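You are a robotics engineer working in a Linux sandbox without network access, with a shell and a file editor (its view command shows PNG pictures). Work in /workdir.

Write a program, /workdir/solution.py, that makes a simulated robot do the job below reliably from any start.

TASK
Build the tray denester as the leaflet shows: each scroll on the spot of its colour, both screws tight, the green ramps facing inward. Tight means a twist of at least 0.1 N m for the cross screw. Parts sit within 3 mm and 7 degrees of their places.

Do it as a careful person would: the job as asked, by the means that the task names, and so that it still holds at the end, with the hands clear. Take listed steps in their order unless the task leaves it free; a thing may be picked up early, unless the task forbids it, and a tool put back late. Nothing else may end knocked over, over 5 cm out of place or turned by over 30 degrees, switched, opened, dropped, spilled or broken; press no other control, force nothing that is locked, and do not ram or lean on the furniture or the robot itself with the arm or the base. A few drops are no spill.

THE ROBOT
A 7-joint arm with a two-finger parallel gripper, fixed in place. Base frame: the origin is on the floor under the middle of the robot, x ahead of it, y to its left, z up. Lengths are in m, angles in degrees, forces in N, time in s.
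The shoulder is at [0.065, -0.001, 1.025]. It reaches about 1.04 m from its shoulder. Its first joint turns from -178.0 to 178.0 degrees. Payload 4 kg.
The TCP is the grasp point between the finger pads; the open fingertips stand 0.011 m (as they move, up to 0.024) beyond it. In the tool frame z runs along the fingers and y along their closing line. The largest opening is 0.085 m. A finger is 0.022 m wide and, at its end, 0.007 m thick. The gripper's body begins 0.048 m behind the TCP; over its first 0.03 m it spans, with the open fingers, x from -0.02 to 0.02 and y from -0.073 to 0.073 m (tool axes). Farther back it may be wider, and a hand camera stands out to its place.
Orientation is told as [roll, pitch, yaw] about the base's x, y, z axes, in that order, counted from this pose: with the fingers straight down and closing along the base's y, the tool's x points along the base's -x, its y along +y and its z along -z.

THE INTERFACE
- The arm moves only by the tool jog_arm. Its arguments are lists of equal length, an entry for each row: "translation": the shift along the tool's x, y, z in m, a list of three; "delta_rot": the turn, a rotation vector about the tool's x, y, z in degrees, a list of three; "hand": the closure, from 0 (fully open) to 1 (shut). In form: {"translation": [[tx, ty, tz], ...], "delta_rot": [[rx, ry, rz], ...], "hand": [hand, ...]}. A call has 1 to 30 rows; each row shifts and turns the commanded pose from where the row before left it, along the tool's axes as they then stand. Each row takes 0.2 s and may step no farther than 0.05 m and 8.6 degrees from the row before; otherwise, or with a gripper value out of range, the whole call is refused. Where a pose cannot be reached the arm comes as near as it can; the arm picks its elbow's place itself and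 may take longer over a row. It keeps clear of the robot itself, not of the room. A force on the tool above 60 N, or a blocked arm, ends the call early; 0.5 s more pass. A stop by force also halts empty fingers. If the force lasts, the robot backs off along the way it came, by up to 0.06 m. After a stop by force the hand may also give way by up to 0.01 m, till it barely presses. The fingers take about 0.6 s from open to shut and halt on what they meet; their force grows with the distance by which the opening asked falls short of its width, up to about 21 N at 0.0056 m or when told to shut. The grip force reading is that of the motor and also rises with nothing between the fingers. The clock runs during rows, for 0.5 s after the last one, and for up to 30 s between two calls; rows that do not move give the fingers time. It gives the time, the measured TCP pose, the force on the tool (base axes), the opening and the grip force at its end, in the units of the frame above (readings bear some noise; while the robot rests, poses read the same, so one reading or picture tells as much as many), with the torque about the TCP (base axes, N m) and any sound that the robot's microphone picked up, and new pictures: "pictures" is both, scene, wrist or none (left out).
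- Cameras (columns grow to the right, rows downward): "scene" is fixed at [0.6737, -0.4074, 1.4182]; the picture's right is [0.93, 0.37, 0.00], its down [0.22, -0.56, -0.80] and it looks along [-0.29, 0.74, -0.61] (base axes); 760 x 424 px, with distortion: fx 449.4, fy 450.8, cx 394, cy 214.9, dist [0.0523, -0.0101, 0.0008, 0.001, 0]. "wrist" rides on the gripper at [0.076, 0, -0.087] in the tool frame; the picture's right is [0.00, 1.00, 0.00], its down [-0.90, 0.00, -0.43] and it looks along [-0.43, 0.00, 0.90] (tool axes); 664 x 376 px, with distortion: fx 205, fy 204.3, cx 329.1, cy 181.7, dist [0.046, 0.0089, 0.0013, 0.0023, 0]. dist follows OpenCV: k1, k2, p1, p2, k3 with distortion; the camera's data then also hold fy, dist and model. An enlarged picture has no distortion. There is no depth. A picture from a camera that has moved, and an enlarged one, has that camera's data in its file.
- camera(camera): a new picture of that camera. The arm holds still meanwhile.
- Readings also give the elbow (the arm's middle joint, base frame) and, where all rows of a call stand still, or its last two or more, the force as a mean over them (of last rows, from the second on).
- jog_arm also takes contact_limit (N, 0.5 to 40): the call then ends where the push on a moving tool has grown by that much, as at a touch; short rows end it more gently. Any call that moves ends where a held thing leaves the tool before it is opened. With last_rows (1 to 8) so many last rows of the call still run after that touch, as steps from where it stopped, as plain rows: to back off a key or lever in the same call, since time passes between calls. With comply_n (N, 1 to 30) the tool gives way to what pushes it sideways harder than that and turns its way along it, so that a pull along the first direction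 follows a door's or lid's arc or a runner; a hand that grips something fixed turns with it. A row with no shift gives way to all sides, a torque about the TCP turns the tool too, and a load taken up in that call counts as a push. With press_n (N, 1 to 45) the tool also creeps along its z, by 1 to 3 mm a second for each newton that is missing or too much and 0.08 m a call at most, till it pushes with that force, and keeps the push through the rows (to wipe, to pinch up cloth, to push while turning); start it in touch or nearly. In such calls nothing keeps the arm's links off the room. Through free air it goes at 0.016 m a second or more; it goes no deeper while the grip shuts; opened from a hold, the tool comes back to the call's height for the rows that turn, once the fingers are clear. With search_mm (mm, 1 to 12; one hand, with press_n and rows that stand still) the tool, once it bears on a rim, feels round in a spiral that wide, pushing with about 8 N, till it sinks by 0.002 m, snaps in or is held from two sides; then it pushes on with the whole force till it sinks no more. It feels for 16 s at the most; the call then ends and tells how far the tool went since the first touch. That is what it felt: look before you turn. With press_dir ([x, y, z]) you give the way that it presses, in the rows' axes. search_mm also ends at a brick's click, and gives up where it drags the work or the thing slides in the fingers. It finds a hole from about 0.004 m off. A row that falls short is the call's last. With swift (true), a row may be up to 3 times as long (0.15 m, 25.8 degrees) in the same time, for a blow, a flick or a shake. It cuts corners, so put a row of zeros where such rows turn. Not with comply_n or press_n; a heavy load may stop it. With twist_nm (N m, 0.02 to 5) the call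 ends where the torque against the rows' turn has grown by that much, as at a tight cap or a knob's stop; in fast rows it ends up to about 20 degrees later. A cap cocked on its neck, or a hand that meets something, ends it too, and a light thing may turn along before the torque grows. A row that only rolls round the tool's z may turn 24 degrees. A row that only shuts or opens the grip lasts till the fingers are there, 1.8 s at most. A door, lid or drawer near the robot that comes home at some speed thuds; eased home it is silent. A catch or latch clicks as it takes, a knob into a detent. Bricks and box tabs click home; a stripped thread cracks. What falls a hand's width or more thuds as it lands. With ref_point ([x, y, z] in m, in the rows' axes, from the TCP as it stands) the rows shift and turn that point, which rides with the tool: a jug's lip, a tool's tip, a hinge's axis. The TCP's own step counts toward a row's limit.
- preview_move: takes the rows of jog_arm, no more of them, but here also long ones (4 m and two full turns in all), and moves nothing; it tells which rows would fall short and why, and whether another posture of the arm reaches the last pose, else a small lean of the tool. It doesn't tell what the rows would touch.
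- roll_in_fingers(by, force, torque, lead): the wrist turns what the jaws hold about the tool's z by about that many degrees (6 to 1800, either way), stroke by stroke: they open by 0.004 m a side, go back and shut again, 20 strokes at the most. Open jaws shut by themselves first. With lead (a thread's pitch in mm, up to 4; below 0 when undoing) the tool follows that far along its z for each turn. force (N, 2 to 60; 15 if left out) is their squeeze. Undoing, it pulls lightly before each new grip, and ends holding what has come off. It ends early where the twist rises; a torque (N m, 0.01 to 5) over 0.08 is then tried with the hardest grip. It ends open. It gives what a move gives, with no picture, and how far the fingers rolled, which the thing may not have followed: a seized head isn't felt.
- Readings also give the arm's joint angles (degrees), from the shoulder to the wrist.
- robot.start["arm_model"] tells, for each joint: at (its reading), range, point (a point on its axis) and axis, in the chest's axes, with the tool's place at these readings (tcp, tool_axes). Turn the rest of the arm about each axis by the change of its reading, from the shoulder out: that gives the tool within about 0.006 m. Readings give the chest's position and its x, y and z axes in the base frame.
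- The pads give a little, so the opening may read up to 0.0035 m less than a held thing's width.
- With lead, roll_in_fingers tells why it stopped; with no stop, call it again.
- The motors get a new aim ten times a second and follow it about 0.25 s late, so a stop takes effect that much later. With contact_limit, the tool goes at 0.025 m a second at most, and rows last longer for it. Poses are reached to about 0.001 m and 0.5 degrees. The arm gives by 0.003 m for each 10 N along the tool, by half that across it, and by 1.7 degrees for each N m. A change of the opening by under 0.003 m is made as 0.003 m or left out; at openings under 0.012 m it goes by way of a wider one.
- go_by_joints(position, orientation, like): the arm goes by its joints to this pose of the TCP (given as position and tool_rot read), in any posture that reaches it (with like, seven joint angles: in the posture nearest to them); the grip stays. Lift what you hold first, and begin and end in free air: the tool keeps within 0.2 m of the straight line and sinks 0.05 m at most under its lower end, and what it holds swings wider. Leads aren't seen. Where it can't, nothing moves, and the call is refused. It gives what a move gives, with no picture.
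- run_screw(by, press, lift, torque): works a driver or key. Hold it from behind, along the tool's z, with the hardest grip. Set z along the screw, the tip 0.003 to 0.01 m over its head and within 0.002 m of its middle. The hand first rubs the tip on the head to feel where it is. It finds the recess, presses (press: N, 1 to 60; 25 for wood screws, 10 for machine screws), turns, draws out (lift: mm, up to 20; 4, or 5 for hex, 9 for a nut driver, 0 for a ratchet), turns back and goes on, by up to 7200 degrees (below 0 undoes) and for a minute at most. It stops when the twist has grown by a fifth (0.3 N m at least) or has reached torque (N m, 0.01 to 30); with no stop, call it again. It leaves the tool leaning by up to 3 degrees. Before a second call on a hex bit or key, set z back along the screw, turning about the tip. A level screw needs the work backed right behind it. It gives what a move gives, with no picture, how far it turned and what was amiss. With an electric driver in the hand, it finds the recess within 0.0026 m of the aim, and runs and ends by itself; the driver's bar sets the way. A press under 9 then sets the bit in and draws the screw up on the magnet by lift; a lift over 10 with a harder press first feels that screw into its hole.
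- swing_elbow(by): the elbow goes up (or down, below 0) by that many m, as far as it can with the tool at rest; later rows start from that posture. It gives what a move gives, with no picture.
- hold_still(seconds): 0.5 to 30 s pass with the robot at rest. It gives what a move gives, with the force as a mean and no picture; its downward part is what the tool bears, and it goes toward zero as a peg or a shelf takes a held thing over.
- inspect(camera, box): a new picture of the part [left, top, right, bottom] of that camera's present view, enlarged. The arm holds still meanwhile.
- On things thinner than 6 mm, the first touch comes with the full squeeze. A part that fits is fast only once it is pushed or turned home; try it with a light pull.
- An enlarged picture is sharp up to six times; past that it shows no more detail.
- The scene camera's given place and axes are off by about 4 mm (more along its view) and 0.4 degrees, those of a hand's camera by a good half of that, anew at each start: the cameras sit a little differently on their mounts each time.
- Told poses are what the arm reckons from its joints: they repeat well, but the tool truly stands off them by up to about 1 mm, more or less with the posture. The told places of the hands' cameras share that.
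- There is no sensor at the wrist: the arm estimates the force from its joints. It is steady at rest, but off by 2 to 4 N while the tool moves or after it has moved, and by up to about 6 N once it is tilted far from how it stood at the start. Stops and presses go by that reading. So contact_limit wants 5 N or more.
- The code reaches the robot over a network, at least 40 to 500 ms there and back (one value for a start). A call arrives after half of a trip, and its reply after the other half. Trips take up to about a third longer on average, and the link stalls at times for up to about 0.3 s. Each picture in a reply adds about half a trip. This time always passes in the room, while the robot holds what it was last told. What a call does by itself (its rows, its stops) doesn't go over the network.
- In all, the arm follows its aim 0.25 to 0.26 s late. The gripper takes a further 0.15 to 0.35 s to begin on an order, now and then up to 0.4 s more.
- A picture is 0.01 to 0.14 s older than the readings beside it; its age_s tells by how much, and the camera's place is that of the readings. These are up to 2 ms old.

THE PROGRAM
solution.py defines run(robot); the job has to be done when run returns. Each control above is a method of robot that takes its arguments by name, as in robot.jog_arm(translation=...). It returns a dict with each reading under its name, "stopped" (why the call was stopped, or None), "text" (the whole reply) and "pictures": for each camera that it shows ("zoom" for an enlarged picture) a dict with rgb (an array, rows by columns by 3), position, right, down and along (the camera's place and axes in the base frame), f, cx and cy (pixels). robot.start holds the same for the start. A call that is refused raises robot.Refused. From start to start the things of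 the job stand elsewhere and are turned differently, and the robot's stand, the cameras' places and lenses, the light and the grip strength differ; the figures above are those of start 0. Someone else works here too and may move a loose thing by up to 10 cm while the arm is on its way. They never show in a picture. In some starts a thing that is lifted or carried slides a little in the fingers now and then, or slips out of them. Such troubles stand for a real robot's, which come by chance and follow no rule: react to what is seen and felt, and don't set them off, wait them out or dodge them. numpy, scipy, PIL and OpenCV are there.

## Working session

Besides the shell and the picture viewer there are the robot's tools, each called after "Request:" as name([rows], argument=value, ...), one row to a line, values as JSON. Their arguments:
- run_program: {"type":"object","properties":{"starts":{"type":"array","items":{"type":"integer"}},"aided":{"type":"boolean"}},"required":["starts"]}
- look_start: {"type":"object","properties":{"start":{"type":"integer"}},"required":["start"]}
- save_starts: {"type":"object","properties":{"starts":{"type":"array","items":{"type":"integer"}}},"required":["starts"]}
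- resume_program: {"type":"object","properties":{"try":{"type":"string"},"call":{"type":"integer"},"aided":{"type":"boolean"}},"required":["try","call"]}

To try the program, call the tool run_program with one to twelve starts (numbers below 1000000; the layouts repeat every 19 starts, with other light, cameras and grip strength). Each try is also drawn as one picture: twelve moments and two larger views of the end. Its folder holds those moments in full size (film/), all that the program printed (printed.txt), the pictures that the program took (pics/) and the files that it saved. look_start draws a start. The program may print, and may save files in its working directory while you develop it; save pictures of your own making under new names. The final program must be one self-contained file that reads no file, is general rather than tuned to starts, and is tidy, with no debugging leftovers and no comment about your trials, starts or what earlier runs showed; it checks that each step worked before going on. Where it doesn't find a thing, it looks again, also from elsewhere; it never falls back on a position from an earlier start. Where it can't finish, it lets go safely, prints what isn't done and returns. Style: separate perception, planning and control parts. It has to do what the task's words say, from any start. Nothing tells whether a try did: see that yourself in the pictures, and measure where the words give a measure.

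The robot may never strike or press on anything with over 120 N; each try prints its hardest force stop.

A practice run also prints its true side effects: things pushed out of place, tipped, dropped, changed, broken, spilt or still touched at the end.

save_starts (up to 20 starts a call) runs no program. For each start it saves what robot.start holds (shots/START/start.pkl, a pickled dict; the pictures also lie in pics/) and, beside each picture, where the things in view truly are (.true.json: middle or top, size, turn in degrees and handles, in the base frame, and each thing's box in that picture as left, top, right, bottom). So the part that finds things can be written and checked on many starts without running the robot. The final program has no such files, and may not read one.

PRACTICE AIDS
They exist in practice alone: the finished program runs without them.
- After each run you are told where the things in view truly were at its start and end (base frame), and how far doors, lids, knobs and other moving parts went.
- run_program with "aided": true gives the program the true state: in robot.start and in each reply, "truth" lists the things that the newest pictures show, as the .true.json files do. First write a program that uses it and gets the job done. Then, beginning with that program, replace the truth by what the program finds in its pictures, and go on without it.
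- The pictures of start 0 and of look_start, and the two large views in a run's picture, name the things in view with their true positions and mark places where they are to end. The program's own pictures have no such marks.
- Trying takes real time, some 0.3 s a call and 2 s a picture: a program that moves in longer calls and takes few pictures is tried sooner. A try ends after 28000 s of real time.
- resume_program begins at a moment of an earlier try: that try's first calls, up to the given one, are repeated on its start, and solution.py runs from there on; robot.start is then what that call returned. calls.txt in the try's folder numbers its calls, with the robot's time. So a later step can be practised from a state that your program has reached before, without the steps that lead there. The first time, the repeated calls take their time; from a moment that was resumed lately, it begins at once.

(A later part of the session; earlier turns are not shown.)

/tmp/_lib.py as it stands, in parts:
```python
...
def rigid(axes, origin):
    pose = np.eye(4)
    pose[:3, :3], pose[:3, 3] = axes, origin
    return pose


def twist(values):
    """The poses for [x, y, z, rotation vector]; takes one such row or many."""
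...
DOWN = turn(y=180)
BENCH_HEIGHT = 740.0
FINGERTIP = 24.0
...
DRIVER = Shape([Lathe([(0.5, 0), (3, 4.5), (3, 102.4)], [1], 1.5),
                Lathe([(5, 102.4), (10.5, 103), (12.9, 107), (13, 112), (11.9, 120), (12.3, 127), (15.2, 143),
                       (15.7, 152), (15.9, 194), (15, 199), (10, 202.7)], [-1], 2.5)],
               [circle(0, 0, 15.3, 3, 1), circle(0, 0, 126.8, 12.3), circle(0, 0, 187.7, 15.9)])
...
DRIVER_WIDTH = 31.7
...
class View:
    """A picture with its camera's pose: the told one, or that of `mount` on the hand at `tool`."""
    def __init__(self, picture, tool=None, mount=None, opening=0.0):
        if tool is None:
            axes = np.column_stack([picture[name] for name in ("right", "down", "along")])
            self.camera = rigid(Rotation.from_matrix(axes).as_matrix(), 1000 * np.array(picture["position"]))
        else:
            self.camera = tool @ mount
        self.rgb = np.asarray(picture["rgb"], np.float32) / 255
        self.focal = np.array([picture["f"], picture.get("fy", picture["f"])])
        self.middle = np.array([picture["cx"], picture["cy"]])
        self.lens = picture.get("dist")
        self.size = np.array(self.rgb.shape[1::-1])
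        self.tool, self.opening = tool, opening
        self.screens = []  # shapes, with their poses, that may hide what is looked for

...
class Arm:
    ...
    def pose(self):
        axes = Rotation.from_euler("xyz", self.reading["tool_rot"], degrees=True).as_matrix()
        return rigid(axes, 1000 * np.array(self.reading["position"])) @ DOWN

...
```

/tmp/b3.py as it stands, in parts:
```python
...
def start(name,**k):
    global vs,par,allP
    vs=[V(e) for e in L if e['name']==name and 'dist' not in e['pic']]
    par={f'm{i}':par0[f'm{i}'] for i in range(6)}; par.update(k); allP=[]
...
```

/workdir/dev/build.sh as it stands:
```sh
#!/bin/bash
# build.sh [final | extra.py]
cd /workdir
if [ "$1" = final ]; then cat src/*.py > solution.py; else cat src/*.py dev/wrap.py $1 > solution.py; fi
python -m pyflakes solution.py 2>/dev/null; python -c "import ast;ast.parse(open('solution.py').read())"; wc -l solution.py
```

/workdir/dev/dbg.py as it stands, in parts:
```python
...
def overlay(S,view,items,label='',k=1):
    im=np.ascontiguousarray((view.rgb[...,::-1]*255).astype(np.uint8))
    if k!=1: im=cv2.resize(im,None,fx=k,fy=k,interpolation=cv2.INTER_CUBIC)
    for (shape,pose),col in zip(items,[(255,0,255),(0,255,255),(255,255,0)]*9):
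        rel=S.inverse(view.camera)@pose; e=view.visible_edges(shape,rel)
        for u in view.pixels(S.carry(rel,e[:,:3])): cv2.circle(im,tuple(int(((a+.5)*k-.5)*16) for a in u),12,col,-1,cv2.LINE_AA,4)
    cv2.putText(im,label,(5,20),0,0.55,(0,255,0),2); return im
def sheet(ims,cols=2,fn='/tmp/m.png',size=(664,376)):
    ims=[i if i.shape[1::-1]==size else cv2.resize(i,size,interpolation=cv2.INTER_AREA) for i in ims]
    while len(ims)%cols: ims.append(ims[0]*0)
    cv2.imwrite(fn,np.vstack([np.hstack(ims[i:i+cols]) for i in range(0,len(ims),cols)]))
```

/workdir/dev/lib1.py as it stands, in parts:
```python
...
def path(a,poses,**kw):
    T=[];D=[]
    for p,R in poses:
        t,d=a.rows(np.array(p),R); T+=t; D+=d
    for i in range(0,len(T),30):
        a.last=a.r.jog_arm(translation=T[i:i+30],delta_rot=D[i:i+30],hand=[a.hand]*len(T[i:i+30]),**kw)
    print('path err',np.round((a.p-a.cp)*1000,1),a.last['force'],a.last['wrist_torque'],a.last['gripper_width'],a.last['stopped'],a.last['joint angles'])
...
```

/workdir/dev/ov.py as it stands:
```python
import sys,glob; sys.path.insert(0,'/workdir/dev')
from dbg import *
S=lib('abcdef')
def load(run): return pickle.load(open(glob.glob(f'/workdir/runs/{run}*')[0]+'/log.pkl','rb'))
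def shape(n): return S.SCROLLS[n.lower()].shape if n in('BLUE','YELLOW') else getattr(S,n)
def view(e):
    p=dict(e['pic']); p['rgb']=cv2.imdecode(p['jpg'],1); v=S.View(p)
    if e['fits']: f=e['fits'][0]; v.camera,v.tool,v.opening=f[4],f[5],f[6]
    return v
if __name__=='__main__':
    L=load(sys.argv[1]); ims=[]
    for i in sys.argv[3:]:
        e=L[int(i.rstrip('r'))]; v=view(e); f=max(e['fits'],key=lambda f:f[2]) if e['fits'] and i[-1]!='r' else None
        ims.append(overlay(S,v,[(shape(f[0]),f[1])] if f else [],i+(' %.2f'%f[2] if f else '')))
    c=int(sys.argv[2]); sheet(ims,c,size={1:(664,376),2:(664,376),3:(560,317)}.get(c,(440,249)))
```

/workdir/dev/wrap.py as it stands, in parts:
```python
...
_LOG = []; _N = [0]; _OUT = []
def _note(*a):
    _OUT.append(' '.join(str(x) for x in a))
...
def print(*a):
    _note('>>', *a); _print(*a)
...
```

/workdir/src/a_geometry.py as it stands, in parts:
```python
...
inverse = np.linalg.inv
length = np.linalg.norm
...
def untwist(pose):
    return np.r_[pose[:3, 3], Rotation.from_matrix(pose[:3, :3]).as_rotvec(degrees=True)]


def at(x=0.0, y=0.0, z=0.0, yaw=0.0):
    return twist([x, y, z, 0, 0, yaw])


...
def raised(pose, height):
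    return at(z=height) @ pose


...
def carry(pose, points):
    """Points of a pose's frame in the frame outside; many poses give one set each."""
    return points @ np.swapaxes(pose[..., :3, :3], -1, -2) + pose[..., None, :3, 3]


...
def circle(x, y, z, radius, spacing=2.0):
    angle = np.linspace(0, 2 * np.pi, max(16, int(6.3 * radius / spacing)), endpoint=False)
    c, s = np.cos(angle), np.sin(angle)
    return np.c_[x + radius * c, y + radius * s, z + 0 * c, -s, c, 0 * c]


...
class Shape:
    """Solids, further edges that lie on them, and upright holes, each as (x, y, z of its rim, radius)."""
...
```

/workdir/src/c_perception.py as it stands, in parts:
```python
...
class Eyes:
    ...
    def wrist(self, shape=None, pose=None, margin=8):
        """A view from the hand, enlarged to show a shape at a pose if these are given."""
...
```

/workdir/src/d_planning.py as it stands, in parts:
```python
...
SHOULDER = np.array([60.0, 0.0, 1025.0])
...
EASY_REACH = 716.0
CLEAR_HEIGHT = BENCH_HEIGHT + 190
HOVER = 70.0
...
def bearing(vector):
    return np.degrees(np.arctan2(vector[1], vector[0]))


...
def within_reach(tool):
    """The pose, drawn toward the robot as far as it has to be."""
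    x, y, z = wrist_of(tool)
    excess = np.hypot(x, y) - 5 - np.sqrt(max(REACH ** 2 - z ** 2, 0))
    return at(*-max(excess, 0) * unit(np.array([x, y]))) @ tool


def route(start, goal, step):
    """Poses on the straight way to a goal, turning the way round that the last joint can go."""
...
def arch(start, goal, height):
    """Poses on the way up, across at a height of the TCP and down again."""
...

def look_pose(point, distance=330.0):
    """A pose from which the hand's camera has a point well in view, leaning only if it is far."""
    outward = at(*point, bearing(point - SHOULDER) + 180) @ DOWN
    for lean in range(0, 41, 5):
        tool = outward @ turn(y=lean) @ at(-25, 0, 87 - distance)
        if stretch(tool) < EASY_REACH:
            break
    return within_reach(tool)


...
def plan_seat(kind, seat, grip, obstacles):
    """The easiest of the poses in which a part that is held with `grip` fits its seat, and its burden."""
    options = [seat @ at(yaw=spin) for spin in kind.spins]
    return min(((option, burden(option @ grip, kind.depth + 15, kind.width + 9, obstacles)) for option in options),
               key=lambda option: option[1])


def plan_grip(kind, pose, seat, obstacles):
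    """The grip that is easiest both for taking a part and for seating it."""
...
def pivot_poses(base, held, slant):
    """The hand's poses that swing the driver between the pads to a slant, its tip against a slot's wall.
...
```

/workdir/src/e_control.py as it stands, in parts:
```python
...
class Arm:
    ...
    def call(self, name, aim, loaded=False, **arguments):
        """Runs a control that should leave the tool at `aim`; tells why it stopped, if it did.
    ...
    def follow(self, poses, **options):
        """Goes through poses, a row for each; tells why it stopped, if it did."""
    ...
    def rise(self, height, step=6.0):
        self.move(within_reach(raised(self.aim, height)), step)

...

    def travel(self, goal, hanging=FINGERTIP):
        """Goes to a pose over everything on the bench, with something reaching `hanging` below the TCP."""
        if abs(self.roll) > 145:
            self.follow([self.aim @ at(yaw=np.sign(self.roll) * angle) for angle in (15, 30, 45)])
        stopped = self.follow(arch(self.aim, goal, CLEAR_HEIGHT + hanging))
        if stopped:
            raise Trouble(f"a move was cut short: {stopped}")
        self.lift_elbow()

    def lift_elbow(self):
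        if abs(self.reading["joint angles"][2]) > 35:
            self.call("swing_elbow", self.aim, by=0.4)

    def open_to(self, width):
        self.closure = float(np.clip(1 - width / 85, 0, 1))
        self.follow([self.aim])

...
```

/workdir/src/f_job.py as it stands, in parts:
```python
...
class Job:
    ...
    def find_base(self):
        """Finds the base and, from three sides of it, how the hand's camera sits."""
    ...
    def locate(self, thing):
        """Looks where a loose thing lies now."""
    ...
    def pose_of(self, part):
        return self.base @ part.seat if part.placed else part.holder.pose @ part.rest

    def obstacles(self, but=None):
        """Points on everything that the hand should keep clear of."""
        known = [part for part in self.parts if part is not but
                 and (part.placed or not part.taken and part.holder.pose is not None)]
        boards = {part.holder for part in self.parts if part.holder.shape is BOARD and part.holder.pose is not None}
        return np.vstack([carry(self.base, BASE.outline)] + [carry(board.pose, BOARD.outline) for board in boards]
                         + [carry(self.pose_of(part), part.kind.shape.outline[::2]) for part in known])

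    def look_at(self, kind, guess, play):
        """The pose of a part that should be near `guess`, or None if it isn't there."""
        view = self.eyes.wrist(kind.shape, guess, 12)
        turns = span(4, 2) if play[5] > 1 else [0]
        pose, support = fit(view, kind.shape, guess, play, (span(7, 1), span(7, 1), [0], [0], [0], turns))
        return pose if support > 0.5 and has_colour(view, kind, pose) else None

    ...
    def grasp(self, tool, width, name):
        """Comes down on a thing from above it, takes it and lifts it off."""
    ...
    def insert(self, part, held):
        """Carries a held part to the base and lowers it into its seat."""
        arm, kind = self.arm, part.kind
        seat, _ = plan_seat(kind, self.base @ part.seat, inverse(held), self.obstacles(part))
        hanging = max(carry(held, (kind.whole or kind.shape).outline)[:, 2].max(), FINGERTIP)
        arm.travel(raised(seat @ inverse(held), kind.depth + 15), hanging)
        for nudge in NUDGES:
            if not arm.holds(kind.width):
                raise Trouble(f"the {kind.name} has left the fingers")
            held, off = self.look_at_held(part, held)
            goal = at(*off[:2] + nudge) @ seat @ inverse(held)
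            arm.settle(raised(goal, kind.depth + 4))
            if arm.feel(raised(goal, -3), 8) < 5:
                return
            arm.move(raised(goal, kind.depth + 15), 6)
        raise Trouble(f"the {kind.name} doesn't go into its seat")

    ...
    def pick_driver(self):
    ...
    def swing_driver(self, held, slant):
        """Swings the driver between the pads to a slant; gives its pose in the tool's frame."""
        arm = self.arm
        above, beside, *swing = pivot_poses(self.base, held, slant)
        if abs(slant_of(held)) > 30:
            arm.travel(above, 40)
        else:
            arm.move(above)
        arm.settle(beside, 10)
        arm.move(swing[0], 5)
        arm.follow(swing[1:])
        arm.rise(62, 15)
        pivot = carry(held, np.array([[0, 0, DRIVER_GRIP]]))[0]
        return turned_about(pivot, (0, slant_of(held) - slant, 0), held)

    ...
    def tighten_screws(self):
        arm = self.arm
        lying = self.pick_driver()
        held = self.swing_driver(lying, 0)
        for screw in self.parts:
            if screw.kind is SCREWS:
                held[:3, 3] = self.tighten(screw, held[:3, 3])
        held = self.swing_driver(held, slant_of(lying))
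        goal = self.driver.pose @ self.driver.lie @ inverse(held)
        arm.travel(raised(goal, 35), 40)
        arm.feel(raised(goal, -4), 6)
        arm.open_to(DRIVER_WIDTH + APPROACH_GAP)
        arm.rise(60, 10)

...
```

View /tmp/m.png

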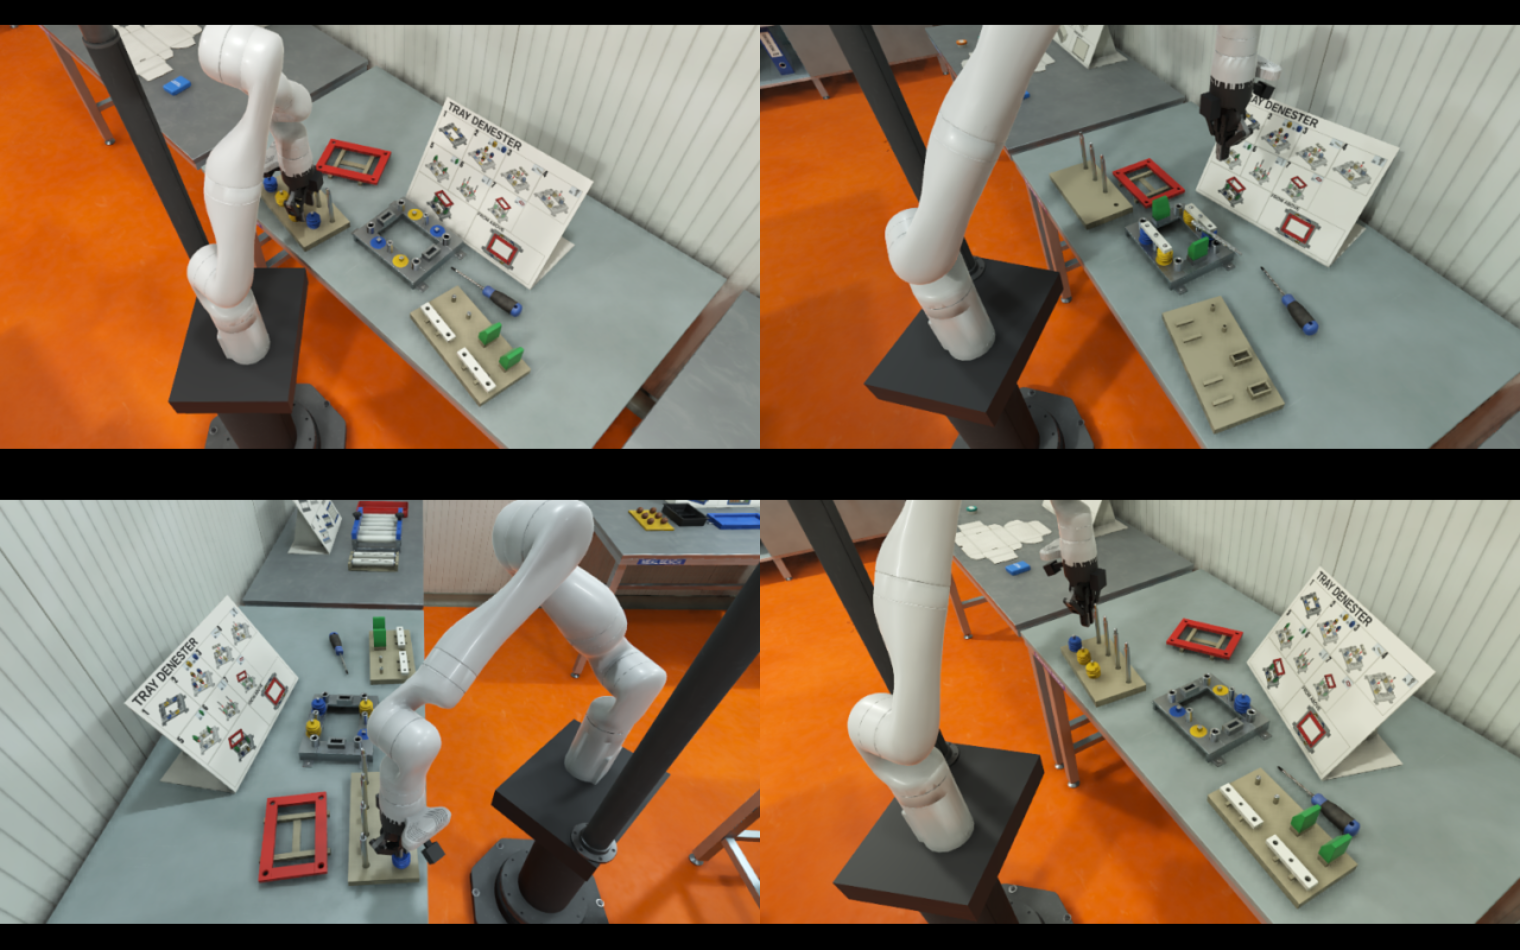

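View /workdir/start0/pics/000_scene.png

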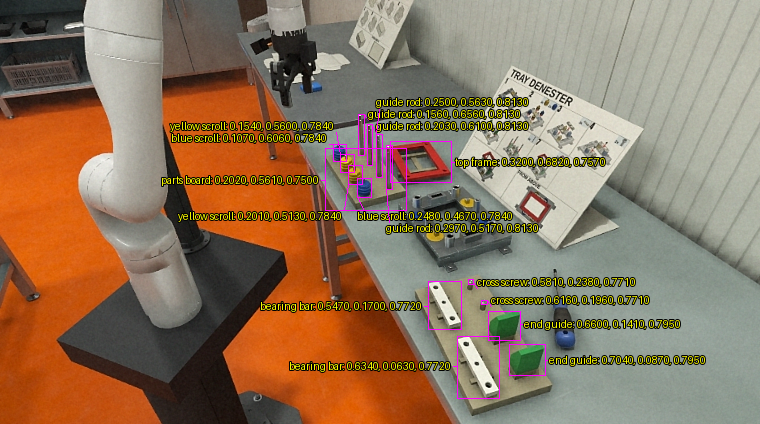

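```bash
cd /workdir; ls runs | tail -12; ls runs/027_start4*; cat dev/dbg.py; cat runs/027_start8*/log.txt | tail -30; cat shots/0/pics/*scene*.true.json | head -c 3500; nproc
```

```text
022_start1
022_start2
023_start2
024_start2
025_start1
026_start1
027_start11
027_start3
027_start4
027_start5
027_start6
027_start8
calls.txt
film
film.png
log.pkl
log.txt
pics
printed.txt
solution.py
import sys,pickle,glob,cv2,numpy as np
def lib(parts='abc'):
    g={}; src=''.join(open(f).read() for f in sorted(glob.glob('/workdir/src/*.py')) if f.split('/')[-1][0] in parts)
    open('/tmp/_lib.py','w').write(src); sys.path.insert(0,'/tmp'); sys.modules.pop('_lib',None); import _lib; return _lib
def overlay(S,view,items,label='',k=1):
    im=np.ascontiguousarray((view.rgb[...,::-1]*255).astype(np.uint8))
    if k!=1: im=cv2.resize(im,None,fx=k,fy=k,interpolation=cv2.INTER_CUBIC)
    for (shape,pose),col in zip(items,[(255,0,255),(0,255,255),(255,255,0)]*9):
        rel=S.inverse(view.camera)@pose; e=view.visible_edges(shape,rel)
        for u in view.pixels(S.carry(rel,e[:,:3])): cv2.circle(im,tuple(int(((a+.5)*k-.5)*16) for a in u),12,col,-1,cv2.LINE_AA,4)
    cv2.putText(im,label,(5,20),0,0.55,(0,255,0),2); return im
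def sheet(ims,cols=2,fn='/tmp/m.png',size=(664,376)):
    ims=[i if i.shape[1::-1]==size else cv2.resize(i,size,interpolation=cv2.INTER_AREA) for i in ims]
    while len(ims)%cols: ims.append(ims[0]*0)
    cv2.imwrite(fn,np.vstack([np.hstack(ims[i:i+cols]) for i in range(0,len(ims),cols)]))
57 t118  travel<locate [265.9, 452.0, 980.3] [0.3, 0.1, -114.7] w48.8 F [1.2, 0.1, 1.1] j3,7 -11.6 -5.3   
   fit sight BOARD pic 16 sup 0.92 d [-2.9, -6.2, -0.0, 0.0, 0.0, -0.0] at [276.3, 474.5, 740.8]
59 t124  travel<pick [228.1, 467.9, 864.1] [0.1, 0.3, -4.8] w48.8 F [0.9, -0.4, 2.8] j3,7 -35.9 82.6   
60 t126 swing_elbow lift_elbow<travel<pick [228.1, 468.7, 863.8] [0.1, 0.3, -4.8] w48.8 F [1.5, -1.1, 1.4] j3,7 -19.3 93.3   
   fit look_at YELLOW pic 17 sup 0.94 d [0.8, -1.1, -0.2, 0.0, 0.0, -0.0] at [228.5, 467.3, 760.6]
62 t127  move<settle [228.3, 466.9, 829.3] [0.1, 0.3, -4.8] w48.8 F [1.1, -0.1, 2.2] j3,7 -18.6 92.1   
63 t130  feel<grasp [228.4, 466.5, 793.3] [0.1, 0.3, -4.8] w48.8 F [1.5, -0.2, 1.5] j3,7 -17.6 90.8   
64 t132  open_to<grasp [228.7, 466.4, 793.6] [-0.1, -0.1, -4.8] w35.2 F [0.6, 0.5, 1.7] j3,7 -17.3 90.6   
65 t134  move<rise [228.6, 467.0, 824.7] [-0.1, -0.1, -4.8] w35.2 F [2.3, 0.5, 1.0] j3,7 -18.7 91.3   
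66 t140  travel<insert [546.7, 291.4, 830.8] [-0.3, -0.1, -10.0] w35.2 F [-0.3, -0.4, 0.3] j3,7 -14.5 129.8   
   fit look_at_held YELLOW pic 18 sup 0.81 d [-1.3, -1.1, 0.0, -0.0, -0.0, -0.0] at [547.7, 290.9, 797.8]
   fit look_at_held BASE pic 18 sup 0.77 d [0.2, -0.2, -0.0, -0.0, 0.0, 0.0] at [563.2, 364.2, 770.8]
68 t141  move<settle [545.5, 292.2, 819.2] [-0.3, -0.2, -10.0] w35.2 F [2.6, -0.3, -0.4] j3,7 -14.4 129.4   
69 t143  feel<insert [545.6, 291.6, 803.8] [-0.2, -0.3, -10.0] w35.2 F [-0.2, -1.0, 5.1] j3,7 -14.2 129.0   
70 t145  open_to<fit_part [545.6, 291.6, 803.8] [-0.3, -0.2, -10.0] w44.8 F [0.7, 0.8, 0.5] j3,7 -14.3 129.0   
71 t147  move<rise [545.2, 291.9, 857.2] [-0.2, -0.2, -10.0] w44.8 F [1.0, -0.5, 1.6] j3,7 -15.6 129.7   
   fit look_at YELLOW pic 19 sup 0.93 d [0.1, 0.7, -0.0, 0.1, -0.0, -0.0] at [546.7, 291.4, 770.8]
73 t149  open_to<pick [545.1, 291.8, 856.8] [-0.3, -0.2, -10.0] w48.8 F [0.9, -0.5, 1.8] j3,7 -15.6 129.6   
74 t154  travel<locate [265.9, 451.9, 983.9] [0.0, 0.1, -114.5] w48.8 F [-0.1, 0.1, 0.9] j3,7 3.0 1.4   
   fit sight BOARD pic 20 sup 0.94 d [-4.6, -3.8, -0.0, 0.0, 0.0, 0.1] at [276.3, 474.5, 740.8]
   fit sight BOARD pic 20 sup 0.11 d [-2.3, 10.9, 0.0, 0.0, 0.0, -5.9] at [261.4, 585.9, 740.8]
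76 t159  travel<pick [177.5, 510.8, 863.1] [0.1, 0.0, -4.6] w48.8 F [1.0, 0.8, 1.0] j3,7 -21.3 85.3   
   fit look_at BLUE pic 21 sup 0.95 d [1.0, -1.4, -0.3, 0.0, 0.0, -0.0] at [177.7, 509.1, 760.5]
78 t161  move<settle [177.1, 509.5, 828.4] [0.1, 0.0, -4.6] w48.8 F [1.6, 0.0, 0.1] j3,7 -20.5 84.2   
79 t164  feel<grasp [177.3, 509.3, 793.8] [0.1, 0.0, -4.6] w48.8 F [2.1, -0.8, 1.5] j3,7 -18.2 84.1   
80 t166  open_to<grasp [177.8, 509.3, 793.8] [0.1, 0.0, -4.6] w35.2 F [1.7, -0.5, 1.3] j3,7 -18.2 84.1   
81 t168  move<rise [177.3, 509.2, 826.0] [0.1, 0.0, -4.6] w35.5 F [0.7, -1.0, 1.9] j3,7 -19.5 84.8   
82 t169  travel<insert [177.6, 509.1, 832.2] [0.1, 0.0, -4.6] w8.0 F [2.2, 0.6, 1.7] j3,7 -19.7 85.0 STOP stopped in row 1: the held thing left the tool; the commanded pose is now the measured one  
>> Not finished: a move was cut short: stopped in row 1: the held thing left the tool; the commanded pose is now the measured one
base [563.213, 364.464, 770.801, 0.001, -0.001, -45.094] mount [75.4, -1.58, -86.753, -19.715, -19.804, 88.346]
{"time_s": 0.0, "things": [{"name": "blue scroll", "centre": [0.107, 0.606, 0.784], "size": [0.036, 0.036, 0.048], "yaw": -45.0, "tilt": 0, "foot_top_z": [0.76, 0.808], "box": [333, 144, 346, 161]}, {"name": "blue scroll", "centre": [0.248, 0.467, 0.784], "size": [0.036, 0.036, 0.048], "yaw": -45.0, "tilt": 0, "foot_top_z": [0.76, 0.808], "box": [357, 178, 371, 197]}, {"name": "yellow scroll", "centre": [0.154, 0.56, 0.784], "size": [0.036, 0.036, 0.048], "yaw": -45.0, "tilt": 0, "foot_top_z": [0.76, 0.808], "box": [340, 154, 354, 172]}, {"name": "yellow scroll", "centre": [0.201, 0.513, 0.784], "size": [0.036, 0.036, 0.048], "yaw": -45.0, "tilt": 0, "foot_top_z": [0.76, 0.808], "box": [348, 165, 362, 184]}, {"name": "guide rod", "centre":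 [0.156, 0.656, 0.813], "size": [0.012, 0.012, 0.141], "yaw": -45.0, "tilt": 0, "foot_top_z": [0.743, 0.884], "box": [358, 114, 364, 155]}, {"name": "guide rod", "centre": [0.203, 0.61, 0.813], "size": [0.012, 0.012, 0.141], "yaw": -45.0, "tilt": 0, "foot_top_z": [0.743, 0.884], "box": [367, 124, 372, 165]}, {"name": "guide rod", "centre": [0.25, 0.563, 0.813], "size": [0.012, 0.012, 0.141], "yaw": -45.0, "tilt": 0, "foot_top_z": [0.743, 0.884], "box": [376, 134, 382, 177]}, {"name": "guide rod", "centre": [0.297, 0.517, 0.813], "size": [0.012, 0.012, 0.141], "yaw": -45.0, "tilt": 0, "foot_top_z": [0.743, 0.884], "box": [386, 145, 392, 189]}, {"name": "bearing bar", "centre": [0.547, 0.17, 0.772], "size": [0.106, 0.022, 0.01], "yaw": -51.0, "tilt": 0, "foot_top_z": [0.767, 0.777], "box": [428, 281, 461, 329]}, {"name": "end guide", "centre": [0.66, 0.141, 0.795], "size": [0.024, 0.04, 0.066], "yaw": -51.0, "tilt": 0, "foot_top_z": [0.762, 0.828], "box": [488, 311, 520, 340]}, {"name": "bearing bar", "centre": [0.634, 0.063, 0.772], "size": [0.106, 0.022, 0.01], "yaw": -51.0, "tilt": 0, "foot_top_z": [0.767, 0.777], "box": [457, 336, 499, 398]}, {"name": "end guide", "centre": [0.704, 0.087, 0.795], "size": [0.024, 0.04, 0.066], "yaw": -51.0, "tilt": 0, "foot_top_z": [0.762, 0.828], "box": [509, 344, 545, 375]}, {"name": "top frame", "centre": [0.32, 0.682, 0.757], "size": [0.188, 0.132, 0.01], "yaw": -53.0, "tilt": 0, "foot_top_z": [0.752, 0.762], "box": [390, 141, 451, 182]}, {"name": "cross screw", "centre": [0.581, 0.238, 0.771], "size": [0.011, 0.011, 0.02], "yaw": -51.0, "tilt": 0, "foot_top_z": [0.761, 0.781], "box": [468, 279, 473, 284]}, {"name": "cross screw", "centre": [0.616, 0.196, 0.771], "size": [0.011, 0.011, 0.02], "yaw": -51.0, "tilt": 0, "foot_top_z": [0.761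, 0.781], "box": [481, 300, 487, 304]}, {"name": "parts board", "centre": [0.202, 0.561, 0.75], "size": [0.26, 0.14, 0.02], "yaw": -45.0, "tilt": 0, "foot_top_z": [0.74, 0.76], "box": [325, 148, 406, 210]}]}2
```

```bash
cd /workdir; grep -n "fit " runs/027_start5*/log.txt | awk '{print $3,$4,$5,$6,$8}' | grep -E "look_at |calib|pick_dr" | tr '\n' ';' | head -c 2500; echo; python - <<'E'
import sys; sys.path.insert(0,'dev')
import pickle,glob
L=pickle.load(open(glob.glob('runs/027_start3*')[0]+'/log.pkl','rb'))
for i,e in enumerate(L):
    t=e['truth']
    if t:
        T=t['things'] if isinstance(t,dict) else t
        print(i,e['call'],[(x['centre'],x['yaw']) for x in T if x['name']=='blue scroll'])
E
python dev/ov.py 027_start8 2 21r 17r 3r 16r
```

```text
calibrate BASE pic 6 0.86;calibrate BASE pic 6 0.85;calibrate BASE pic 6 0.83;calibrate BASE pic 6 0.83;calibrate BASE pic 6 0.85;look_at BLUE pic 9 0.95;look_at BLUE pic 11 0.92;look_at YELLOW pic 13 0.95;look_at YELLOW pic 15 0.93;look_at YELLOW pic 17 0.94;look_at YELLOW pic 19 0.93;look_at BLUE pic 21 0.94;look_at BLUE pic 23 0.92;look_at BAR pic 26 1.00;look_at BAR pic 28 0.88;look_at BAR pic 30 1.00;look_at BAR pic 32 0.87;look_at SCREW pic 34 0.98;look_at SCREW pic 36 0.81;look_at SCREW pic 38 1.00;look_at SCREW pic 40 0.95;pick_driver DRIVER pic 43 0.67;look_at GUIDE pic 53 0.98;look_at GUIDE pic 55 0.98;look_at GUIDE pic 57 0.97;look_at GUIDE pic 59 0.97;look_at ROD pic 61 0.92;look_at ROD pic 63 0.85;look_at ROD pic 65 0.93;look_at ROD pic 67 0.81;look_at ROD pic 69 0.92;look_at ROD pic 71 0.85;look_at ROD pic 73 0.94;look_at ROD pic 75 0.85;look_at FRAME pic 78 0.69;look_at FRAME pic 80 0.62;
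0 1 [([0.047, 0.47, 0.784], -53.0), ([0.166, 0.312, 0.784], -53.0)]
1 3 [([0.047, 0.47, 0.784], -53.0), ([0.166, 0.312, 0.784], -53.0)]
2 5 [([0.047, 0.47, 0.784], -53.0), ([0.166, 0.312, 0.784], -53.0)]
3 7 [([0.047, 0.47, 0.784], -53.0), ([0.166, 0.312, 0.784], -53.0)]
4 9 [([0.047, 0.47, 0.784], -53.0), ([0.166, 0.312, 0.784], -53.0)]
5 11 [([0.047, 0.47, 0.784], -53.0), ([0.166, 0.312, 0.784], -53.0)]
6 13 [([0.047, 0.47, 0.784], -53.0), ([0.166, 0.312, 0.784], -53.0)]
7 20 [([0.047, 0.47, 0.784], -53.0), ([0.166, 0.312, 0.784], -53.0)]
8 22 [([0.047, 0.47, 0.784], -53.0), ([0.166, 0.312, 0.784], -53.0)]
9 24 [([0.047, 0.47, 0.784], -53.0), ([0.176, 0.341, 0.784], -52.0)]
10 27 [([0.047, 0.47, 0.784], -53.0), ([0.176, 0.341, 0.784], -52.0)]
11 29 [([0.047, 0.47, 0.784], -53.0), ([0.176, 0.341, 0.784], -52.0)]
12 32 [([0.047, 0.47, 0.784], -53.0), ([0.176, 0.341, 0.784], -52.0)]
13 34 [([0.047, 0.47, 0.784], -53.0), ([0.176, 0.341, 0.784], -52.0)]
```

View /tmp/m.png

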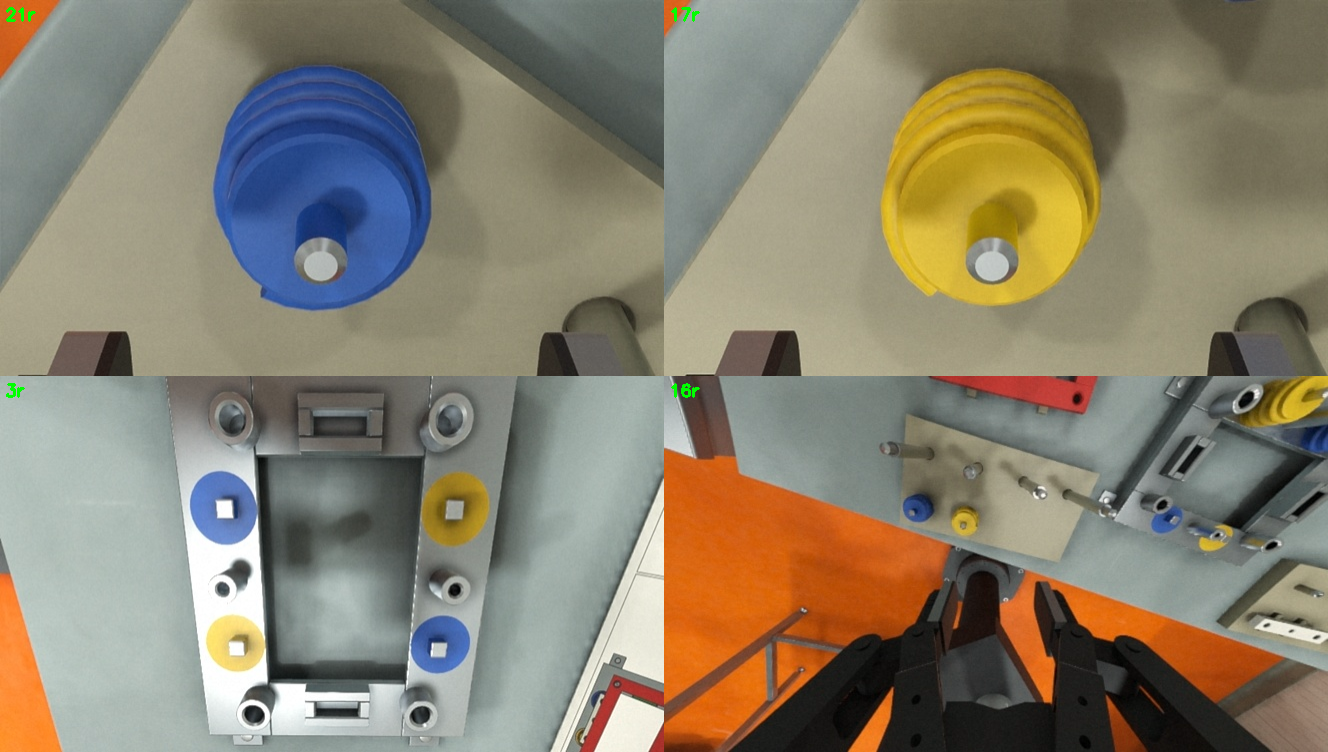

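```bash
cd /workdir; cp -r src src_027; python - <<'E'
import re
p='src/d_planning.py'; s=open(p).read()
s=s.replace('''def look_pose(point, distance=330.0):''','''def carrying_height(start, goal, load, obstacles):
    """The height of the TCP that just takes a load, given by points in the tool's frame, over what is in its way."""
    offsets = np.vstack([load @ pose[:3, :3].T for pose in route(start, goal, 100) + [start]])
    way, aside = (goal - start)[:2, 3], obstacles[:, :2] - start[:2, 3]
    aside = aside - np.clip(aside @ way / (way @ way + 1e-6), 0, 1)[:, None] * way
    near = length(aside, axis=1) < max(length(offsets[:, :2], axis=1).max(), 35) + 20
    return obstacles[near, 2].max(initial=BENCH_HEIGHT + 85) + 20 + max(-offsets[:, 2].min(), FINGERTIP)


def look_pose(point, distance=330.0):''')
s=s.replace("CLEAR_HEIGHT = BENCH_HEIGHT + 190","CLEAR_HEIGHT = BENCH_HEIGHT + 214")
open(p,'w').write(s)
p='src/e_control.py'; s=open(p).read()
s=s.replace('''    def travel(self, goal, hanging=FINGERTIP):
        """Goes to a pose over everything on the bench, with something reaching `hanging` below the TCP."""''','''    def travel(self, goal, height=CLEAR_HEIGHT):
        """Goes up to a height, across and down to a pose."""''').replace("CLEAR_HEIGHT + hanging","height")
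open(p,'w').write(s)
p='src/f_job.py'; s=open(p).read()
s=s.replace('''        hanging = max(carry(held, (kind.whole or kind.shape).outline)[:, 2].max(), FINGERTIP)
        arm.travel(raised(seat @ inverse(held), kind.depth + 15), hanging)
''','''        above = raised(seat @ inverse(held), kind.depth + 15)
        load = carry(held, (kind.whole or kind.shape).outline)
        arm.travel(above, carrying_height(arm.aim, above, load, self.obstacles(part)))
''').replace("arm.travel(above, 40)","arm.travel(above, CLEAR_HEIGHT + 16)").replace("arm.travel(raised(goal, 35), 40)","arm.travel(raised(goal, 35), CLEAR_HEIGHT + 16)")
open(p,'w').write(s)
E
cat > dev/x_drops.py <<'E'
def _build(self):
    arm, eyes = self.arm, self.eyes
    rng = np.random.default_rng(int(abs(arm.pose[0, 3]) * 10))
    arm.lift_elbow(); self.find_base()
    P = self.parts
    def drop(name, above, load, obstacles, width, holder_pose, kindname):
        path = arch(arm.aim, above, carrying_height(arm.aim, above, load, obstacles))
        k = int(rng.uniform(0.15, 0.85) * len(path))
        rows = np.array([untwist(inverse(a) @ b) for a, b in zip([arm.aim] + path, path)])[:min(k + 2, 30)]
        op = 1 - (width + 13) / 85
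        arm.call("jog_arm", path[len(rows) - 1], translation=(rows[:, :3] / 1000).tolist(), delta_rot=rows[:, 3:].tolist(), hand=[arm.closure if i < k else op for i in range(len(rows))])
        arm.closure = op; arm.follow([arm.aim])
        pt = np.r_[arm.pose[:2, 3], 775]
        _note('DROP', kindname, np.round(arm.pose[:3, 3]).tolist(), 'pic', _N[0])
        for pose in holder_pose:
            arm.travel(pose); eyes.wrist()
        _LOG[-1]['drop'] = (kindname, pt)
        for yaw in (-115, 0, 115):
            arm.travel(within_reach(at(*pt[:2], CLEAR_HEIGHT, bearing(pt - SHOULDER) + 180 + yaw) @ DOWN @ at(x=50)))
            eyes.wrist(Shape(marks=[circle(0, 0, 0, 95, 10)]), at(*pt), 0)
    for i in (0, 1, 2, 3, 4, 5, 6, 7, 8, 9, 10, 11, 12, 14, 'd'):
        try:
            if i == 'd':
                width = DRIVER_WIDTH
            else:
                part = P[i]; width = part.kind.width
            arm.open_to(width + 13)
            bp = look_pose(self.base[:3, 3]); arm.travel(bp); eyes.wrist()
            if i == 'd':
                self.locate(self.driver); hp = arm.aim.copy()
                held = self.pick_driver()
                above = pivot_poses(self.base, held, 0)[0]
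                drop('driver', above, carry(held, DRIVER.outline), self.obstacles(), width, [hp, bp], 'driver'); continue
            self.locate(part.holder); hp = arm.aim.copy(); kind = part.kind
            grip = plan_grip(kind, self.pose_of(part), self.base @ part.seat, self.obstacles(part))
            arm.travel(raised(self.pose_of(part) @ grip, HOVER))
            pose = self.look_at(kind, self.pose_of(part), kind.play)
            held = inverse(self.grasp(pose @ grip, kind.width, kind.name)) @ pose
            part.taken = True
            seat, _ = plan_seat(kind, self.base @ part.seat, inverse(held), self.obstacles(part))
            drop(kind.name, raised(seat @ inverse(held), kind.depth + 15), carry(held, (kind.whole or kind.shape).outline), self.obstacles(part), width, [hp, bp], kind.name)
        except Exception as e:
            print('skip', i, repr(e)); arm.open_to(60); arm.rise(60)
Job.build = _build
E
dev/build.sh dev/x_drops.py
```

```text
1376 solution.py
```

Request:
run_program(starts=[5,6,1], aided=true)

```text
start 5: the program ran to its end; ended at 754 s after 381 calls; force stops 0; side effects: none; picture: runs/028_start5/film.png
truly, at the start (base frame, m): blue scroll middle [0.071, 0.495, 0.784], turned -47.0 degrees; blue scroll middle [0.207, 0.35, 0.784], turned -47.0 degrees; yellow scroll middle [0.116, 0.446, 0.784], turned -47.0 degrees; yellow scroll middle [0.161, 0.398, 0.784], turned -47.0 degrees; guide rod middle [0.122, 0.543, 0.813], turned -47.0 degrees; guide rod middle [0.167, 0.495, 0.813], turned -47.0 degrees; guide rod middle [0.212, 0.446, 0.813], turned -47.0 degrees; guide rod middle [0.257, 0.398, 0.813], turned -47.0 degrees; bearing bar middle [0.565, 0.024, 0.772], turned -52.0 degrees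; end guide middle [0.678, -0.007, 0.795], turned -52.0 degrees; bearing bar middle [0.65, -0.084, 0.772], turned -52.0 degrees; end guide middle [0.721, -0.062, 0.795], turned -52.0 degrees; top frame middle [0.352, 0.501, 0.757], turned -41.0 degrees; cross screw middle [0.601, 0.092, 0.771], turned -52.0 degrees; cross screw middle [0.635, 0.049, 0.771], turned -52.0 degrees; parts board middle [0.164, 0.446, 0.75], turned -47.0 degrees
truly, at the end (base frame, m): blue scroll middle [0.226, 0.344, 0.778], turned -49.0 degrees; blue scroll middle [0.33, 0.169, 0.758], turned 29.0 degrees; yellow scroll middle [0.54, 0.285, 0.764], turned -40.0 degrees; yellow scroll middle [0.308, 0.379, 0.764], turned -119.0 degrees; guide rod middle [0.122, 0.543, 0.813], turned -47.0 degrees; guide rod middle [0.491, 0.265, 0.766], turned 108.0 degrees; guide rod middle [0.296, 0.329, 0.746], turned 135.0 degrees; guide rod middle [0.339, 0.466, 0.757], turned 76.0 degrees; bearing bar middle [0.479, 0.314, 0.745], turned 17.0 degrees; end guide middle [0.596, 0.158, 0.752], turned 32.0 degrees; bearing bar middle [0.478, 0.128, 0.745], turned -51.0 degrees; end guide middle [0.703, -0.022, 0.777], turned -52.0 degrees; top frame middle [0.449, 0.421, 0.776], turned 168.0 degrees; cross screw middle [0.446, 0.248, 0.814], turned 0.0 degrees; cross screwdriver middle [0.681, 0.165, 0.755], turned 131.0 degrees; parts board middle [0.635, -0.009, 0.758], turned -52.0 degrees
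real 610 s, robot 754 s, placed 0, pictures 132

start 6: the program ran to its end; ended at 781 s after 378 calls; force stops 0; side effects: denester rod was dropped, not set down; denester driver was dropped, not set down; denester hoop was dropped, not set down; picture: runs/028_start6/film.png
truly, at the start (base frame, m): blue scroll middle [0.022, 0.592, 0.784], turned -44.0 degrees; blue scroll middle [0.165, 0.455, 0.784], turned -44.0 degrees; yellow scroll middle [0.07, 0.547, 0.784], turned -44.0 degrees; yellow scroll middle [0.118, 0.501, 0.784], turned -44.0 degrees; guide rod middle [0.071, 0.643, 0.813], turned -44.0 degrees; guide rod middle [0.119, 0.597, 0.813], turned -44.0 degrees; guide rod middle [0.166, 0.551, 0.813], turned -44.0 degrees; guide rod middle [0.214, 0.506, 0.813], turned -44.0 degrees; bearing bar middle [0.48, 0.193, 0.772], turned -50.0 degrees; end guide middle [0.594, 0.166, 0.795], turned -50.0 degrees; bearing bar middle [0.569, 0.087, 0.772], turned -50.0 degrees; end guide middle [0.64, 0.113, 0.795], turned -50.0 degrees; top frame middle [0.237, 0.701, 0.757], turned -17.0 degrees; cross screw middle [0.514, 0.262, 0.771], turned -50.0 degrees; cross screw middle [0.549, 0.22, 0.771], turned -50.0 degrees; parts board middle [0.118, 0.549, 0.75], turned -44.0 degrees
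truly, at the end (base frame, m): blue scroll middle [0.08, 0.543, 0.784], turned -40.0 degrees; blue scroll middle [0.305, 0.392, 0.758], turned -177.0 degrees; yellow scroll middle [0.389, 0.455, 0.758], turned 48.0 degrees; yellow scroll middle [0.182, 0.5, 0.784], turned -36.0 degrees; guide rod middle [0.071, 0.643, 0.813], turned -44.0 degrees; guide rod middle [0.58, 0.317, 0.746], turned -118.0 degrees; guide rod middle [0.426, 0.465, 0.746], turned -120.0 degrees; bearing bar middle [0.451, 0.428, 0.762], turned 158.0 degrees; end guide middle [0.31, 0.586, 0.752], turned -85.0 degrees; bearing bar middle [0.454, 0.274, 0.747], turned 33.0 degrees; end guide middle [0.549, 0.359, 0.76], turned 79.0 degrees; top frame middle [0.298, 0.585, 0.767], turned 64.0 degrees; cross screw middle [0.509, 0.307, 0.75], turned -38.0 degrees; cross screw middle [0.486, 0.324, 0.744], turned -106.0 degrees; cross screwdriver middle [0.563, 0.234, 0.773], turned -132.0 degrees; parts board middle [0.552, 0.162, 0.758], turned -50.0 degrees
real 624 s, robot 781 s, placed 0, pictures 132

start 1: the program ran to its end; ended at 938 s after 382 calls; force stops 0; side effects: denester scroll on the floor; picture: runs/028_start1/film.png
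truly, at the start (base frame, m): blue scroll middle [0.486, 0.501, 0.784], turned -86.0 degrees; blue scroll middle [0.499, 0.304, 0.784], turned -86.0 degrees; yellow scroll middle [0.49, 0.435, 0.784], turned -86.0 degrees; yellow scroll middle [0.494, 0.37, 0.784], turned -86.0 degrees; guide rod middle [0.556, 0.506, 0.813], turned -86.0 degrees; guide rod middle [0.56, 0.44, 0.813], turned -86.0 degrees; guide rod middle [0.564, 0.374, 0.813], turned -86.0 degrees; guide rod middle [0.569, 0.308, 0.813], turned -86.0 degrees; bearing bar middle [0.523, -0.224, 0.772], turned -87.0 degrees; end guide middle [0.597, -0.314, 0.795], turned -87.0 degrees; bearing bar middle [0.53, -0.362, 0.772], turned -87.0 degrees; end guide middle [0.601, -0.384, 0.795], turned -87.0 degrees; top frame middle [0.753, 0.371, 0.757], turned -105.0 degrees; cross screw middle [0.591, -0.19, 0.771], turned -87.0 degrees; cross screw middle [0.594, -0.245, 0.771], turned -87.0 degrees; parts board middle [0.527, 0.405, 0.75], turned -86.0 degrees
truly, at the end (base frame, m): blue scroll middle [0.719, 0.02, 0.794], turned -90.0 degrees; yellow scroll middle [0.591, 0.021, 0.794], turned -91.0 degrees; yellow scroll middle [0.542, 0.314, 0.784], turned -81.0 degrees; guide rod middle [0.556, 0.506, 0.813], turned -86.0 degrees; guide rod middle [0.59, 0.299, 0.766], turned -166.0 degrees; guide rod middle [0.801, 0.156, 0.746], turned -165.0 degrees; guide rod middle [0.637, 0.033, 0.758], turned -156.0 degrees; bearing bar middle [0.679, 0.071, 0.751], turned 75.0 degrees; end guide middle [0.637, 0.107, 0.752], turned -33.0 degrees; bearing bar middle [0.5, -0.015, 0.745], turned -26.0 degrees; end guide middle [0.626, -0.225, 0.793], turned -89.0 degrees; top frame middle [0.734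, 0.311, 0.756], turned -108.0 degrees; parts board middle [0.561, -0.291, 0.758], turned -87.0 degrees; cross screwdriver middle [0.813, -0.209, 0.751], turned 136.0 degrees; leaflet middle [0.918, 0.01, 0.873], turned -90.0 degrees
real 708 s, robot 938 s, placed 0, pictures 132
```

```bash
cd /workdir; cat > dev/drops.py <<'E'
import sys; sys.path.insert(0,'/workdir/dev')
from ov import *
from _lib import *
def cases(run):
    L=load(run); txt=open(glob.glob(f'/workdir/runs/{run}*')[0]+'/log.txt').read().strip().split('\n')[-1]
    base=twist(eval(txt[5:txt.index(' mount')])); mount=twist(eval(txt[txt.index('mount')+6:]))
    def V(e):
        p=dict(e['pic']); p['rgb']=cv2.imdecode(p['jpg'],1)
        tool=rigid(Rotation.from_euler('xyz',e['tool_rot'],degrees=True).as_matrix(),1000*np.array(e['position']))@DOWN
        return View(p,tool,mount,e['width']*1000)
    out=[]
    for i,e in enumerate(L):
        if 'drop' in e:
            def before(k):
                return next((V(x) for x in L[i-2::-1] if x['cam']=='wrist' and 'dist' in x['pic'] and length(np.array(x['position'])-L[k]['position'])<0.006),None)
            name,pt=e['drop']; T={}
            for x in L[i-1:i+4]:
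                t=x['truth']; t=t['things'] if isinstance(t,dict) else t
                for y in t or []:
                    if name in y['name']: T[tuple(y['centre'])]=y
            out.append(dict(name=name,pt=pt,pairs=[(before(k),V(L[k])) for k in (i-1,i)],views=[V(x) for x in L[i+1:i+4]],truth=sorted(T.values(),key=lambda y:length(np.array(y['centre'][:2])*1000-pt[:2])),base=base))
    return out
if __name__=='__main__':
    C=cases(sys.argv[1]); sheet([overlay(S,c['views'][1],[],'%d %s'%(i,c['name'])) for i,c in enumerate(C)],4,size=(440,249))
    for i,c in enumerate(C): print(i,c['name'],c['pt'].round(),[(y['centre'],y['yaw'],y['tilt']) for y in c['truth'][:1]])
E
python dev/drops.py 028_start6; cp /tmp/m.png /tmp/m2.png; python dev/drops.py 028_start1; cp /tmp/m.png /tmp/m3.png;  python dev/drops.py 028_start5
```

```text
0 blue scroll [346. 453. 775.] [([0.305, 0.392, 0.758], -177.0, 90)]
1 yellow scroll [206. 503. 775.] [([0.182, 0.5, 0.784], -36.0, 0)]
2 yellow scroll [406. 361. 775.] [([0.38, 0.443, 0.758], 39.0, 90)]
3 blue scroll [ 99. 552. 775.] [([0.08, 0.543, 0.784], -40.0, 0)]
4 bearing bar [471. 388. 775.] [([0.447, 0.432, 0.761], 162.0, 162)]
5 bearing bar [446. 280. 775.] [([0.452, 0.278, 0.748], 28.0, 164)]
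6 cross screw [497. 343. 775.] [([0.509, 0.308, 0.75], -38.0, 19)]
7 cross screw [454. 312. 775.] [([0.486, 0.324, 0.744], -106.0, 79)]
8 end guide [360. 493. 775.] [([0.311, 0.582, 0.752], -85.0, 117)]
9 end guide [512. 326. 775.] [([0.538, 0.347, 0.76], 57.0, 90)]
10 guide rod [434. 439. 775.] [([0.426, 0.465, 0.746], -120.0, 90)]
11 guide rod [255. 543. 775.] [([0.349, 0.528, 0.75], 128.0, 87)]
12 guide rod [440. 340. 775.] [([0.426, 0.465, 0.746], -120.0, 90)]
13 top frame [366. 544. 775.] [([0.298, 0.585, 0.767], 64.0, 5)]
14 driver [608. 347. 775.] [([0.563, 0.234, 0.773], -132.0, 165)]
0 blue scroll [719.  19. 775.] [([0.719, 0.02, 0.794], -90.0, 0)]
1 yellow scroll [551. 301. 775.] [([0.542, 0.314, 0.784], -81.0, 0)]
2 yellow scroll [591.  19. 775.] [([0.591, 0.021, 0.794], -91.0, 0)]
3 blue scroll [540. 300. 775.] [([0.719, 0.02, 0.794], -90.0, 0)]
4 bearing bar [695.  23. 775.] [([0.668, 0.077, 0.751], 64.0, 90)]
5 bearing bar [583.   7. 775.] [([0.5, -0.015, 0.745], -26.0, 180)]
6 cross screw [668. -40. 775.] [([0.65, -0.06, 0.744], -67.0, 79)]
7 cross screw [592.  59. 775.] [([0.591, 0.06, 0.814], -45.0, 0)]
8 end guide [642.  34. 775.] [([0.639, 0.102, 0.752], -12.0, 90)]
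9 end guide [ 626. -222.  775.] [([0.626, -0.225, 0.793], -89.0, 0)]
10 guide rod [639. 143. 775.] [([0.637, 0.033, 0.758], -156.0, 102)]
11 guide rod [709. 139. 775.] [([0.799, 0.156, 0.746], -163.0, 90)]
12 guide rod [568. 353. 775.] [([0.59, 0.299, 0.766], -166.0, 90)]
13 top frame [668. 273. 775.] [([0.734, 0.311, 0.756], -108.0, 6)]
14 driver [ 683. -286.  775.] [([0.813, -0.209, 0.751], 136.0, 115)]
0 blue scroll [289. 342. 775.] [([0.33, 0.169, 0.758], 29.0, 90)]
1 yellow scroll [365. 381. 775.] [([0.323, 0.372, 0.764], -119.0, 0)]
2 yellow scroll [475. 221. 775.] [([0.529, 0.282, 0.764], -63.0, 0)]
3 blue scroll [269. 370. 775.] [([0.226, 0.344, 0.778], -49.0, 90)]
4 bearing bar [539. 311. 775.] [([0.48, 0.312, 0.745], 15.0, 0)]
5 bearing bar [509. 145. 775.] [([0.478, 0.128, 0.745], -51.0, 180)]
6 cross screw [551. 284. 775.] [([0.461, 0.262, 0.744], 59.0, 79)]
7 cross screw [447. 248. 775.] [([0.446, 0.248, 0.814], 0.0, 0)]
8 end guide [591. 121. 775.] [([0.593, 0.165, 0.752], 15.0, 90)]
9 end guide [681.  10. 775.] [([0.703, -0.022, 0.777], -52.0, 74)]
10 guide rod [394. 346. 775.] [([0.377, 0.433, 0.765], 69.0, 73)]
11 guide rod [358. 414. 775.] [([0.376, 0.433, 0.765], 69.0, 74)]
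12 guide rod [446. 254. 775.] [([0.491, 0.265, 0.766], 108.0, 73)]
13 top frame [446. 290. 775.] [([0.449, 0.421, 0.776], 168.0, 18)]
14 driver [694. 147. 775.] [([0.681, 0.165, 0.755], 131.0, 22)]
```

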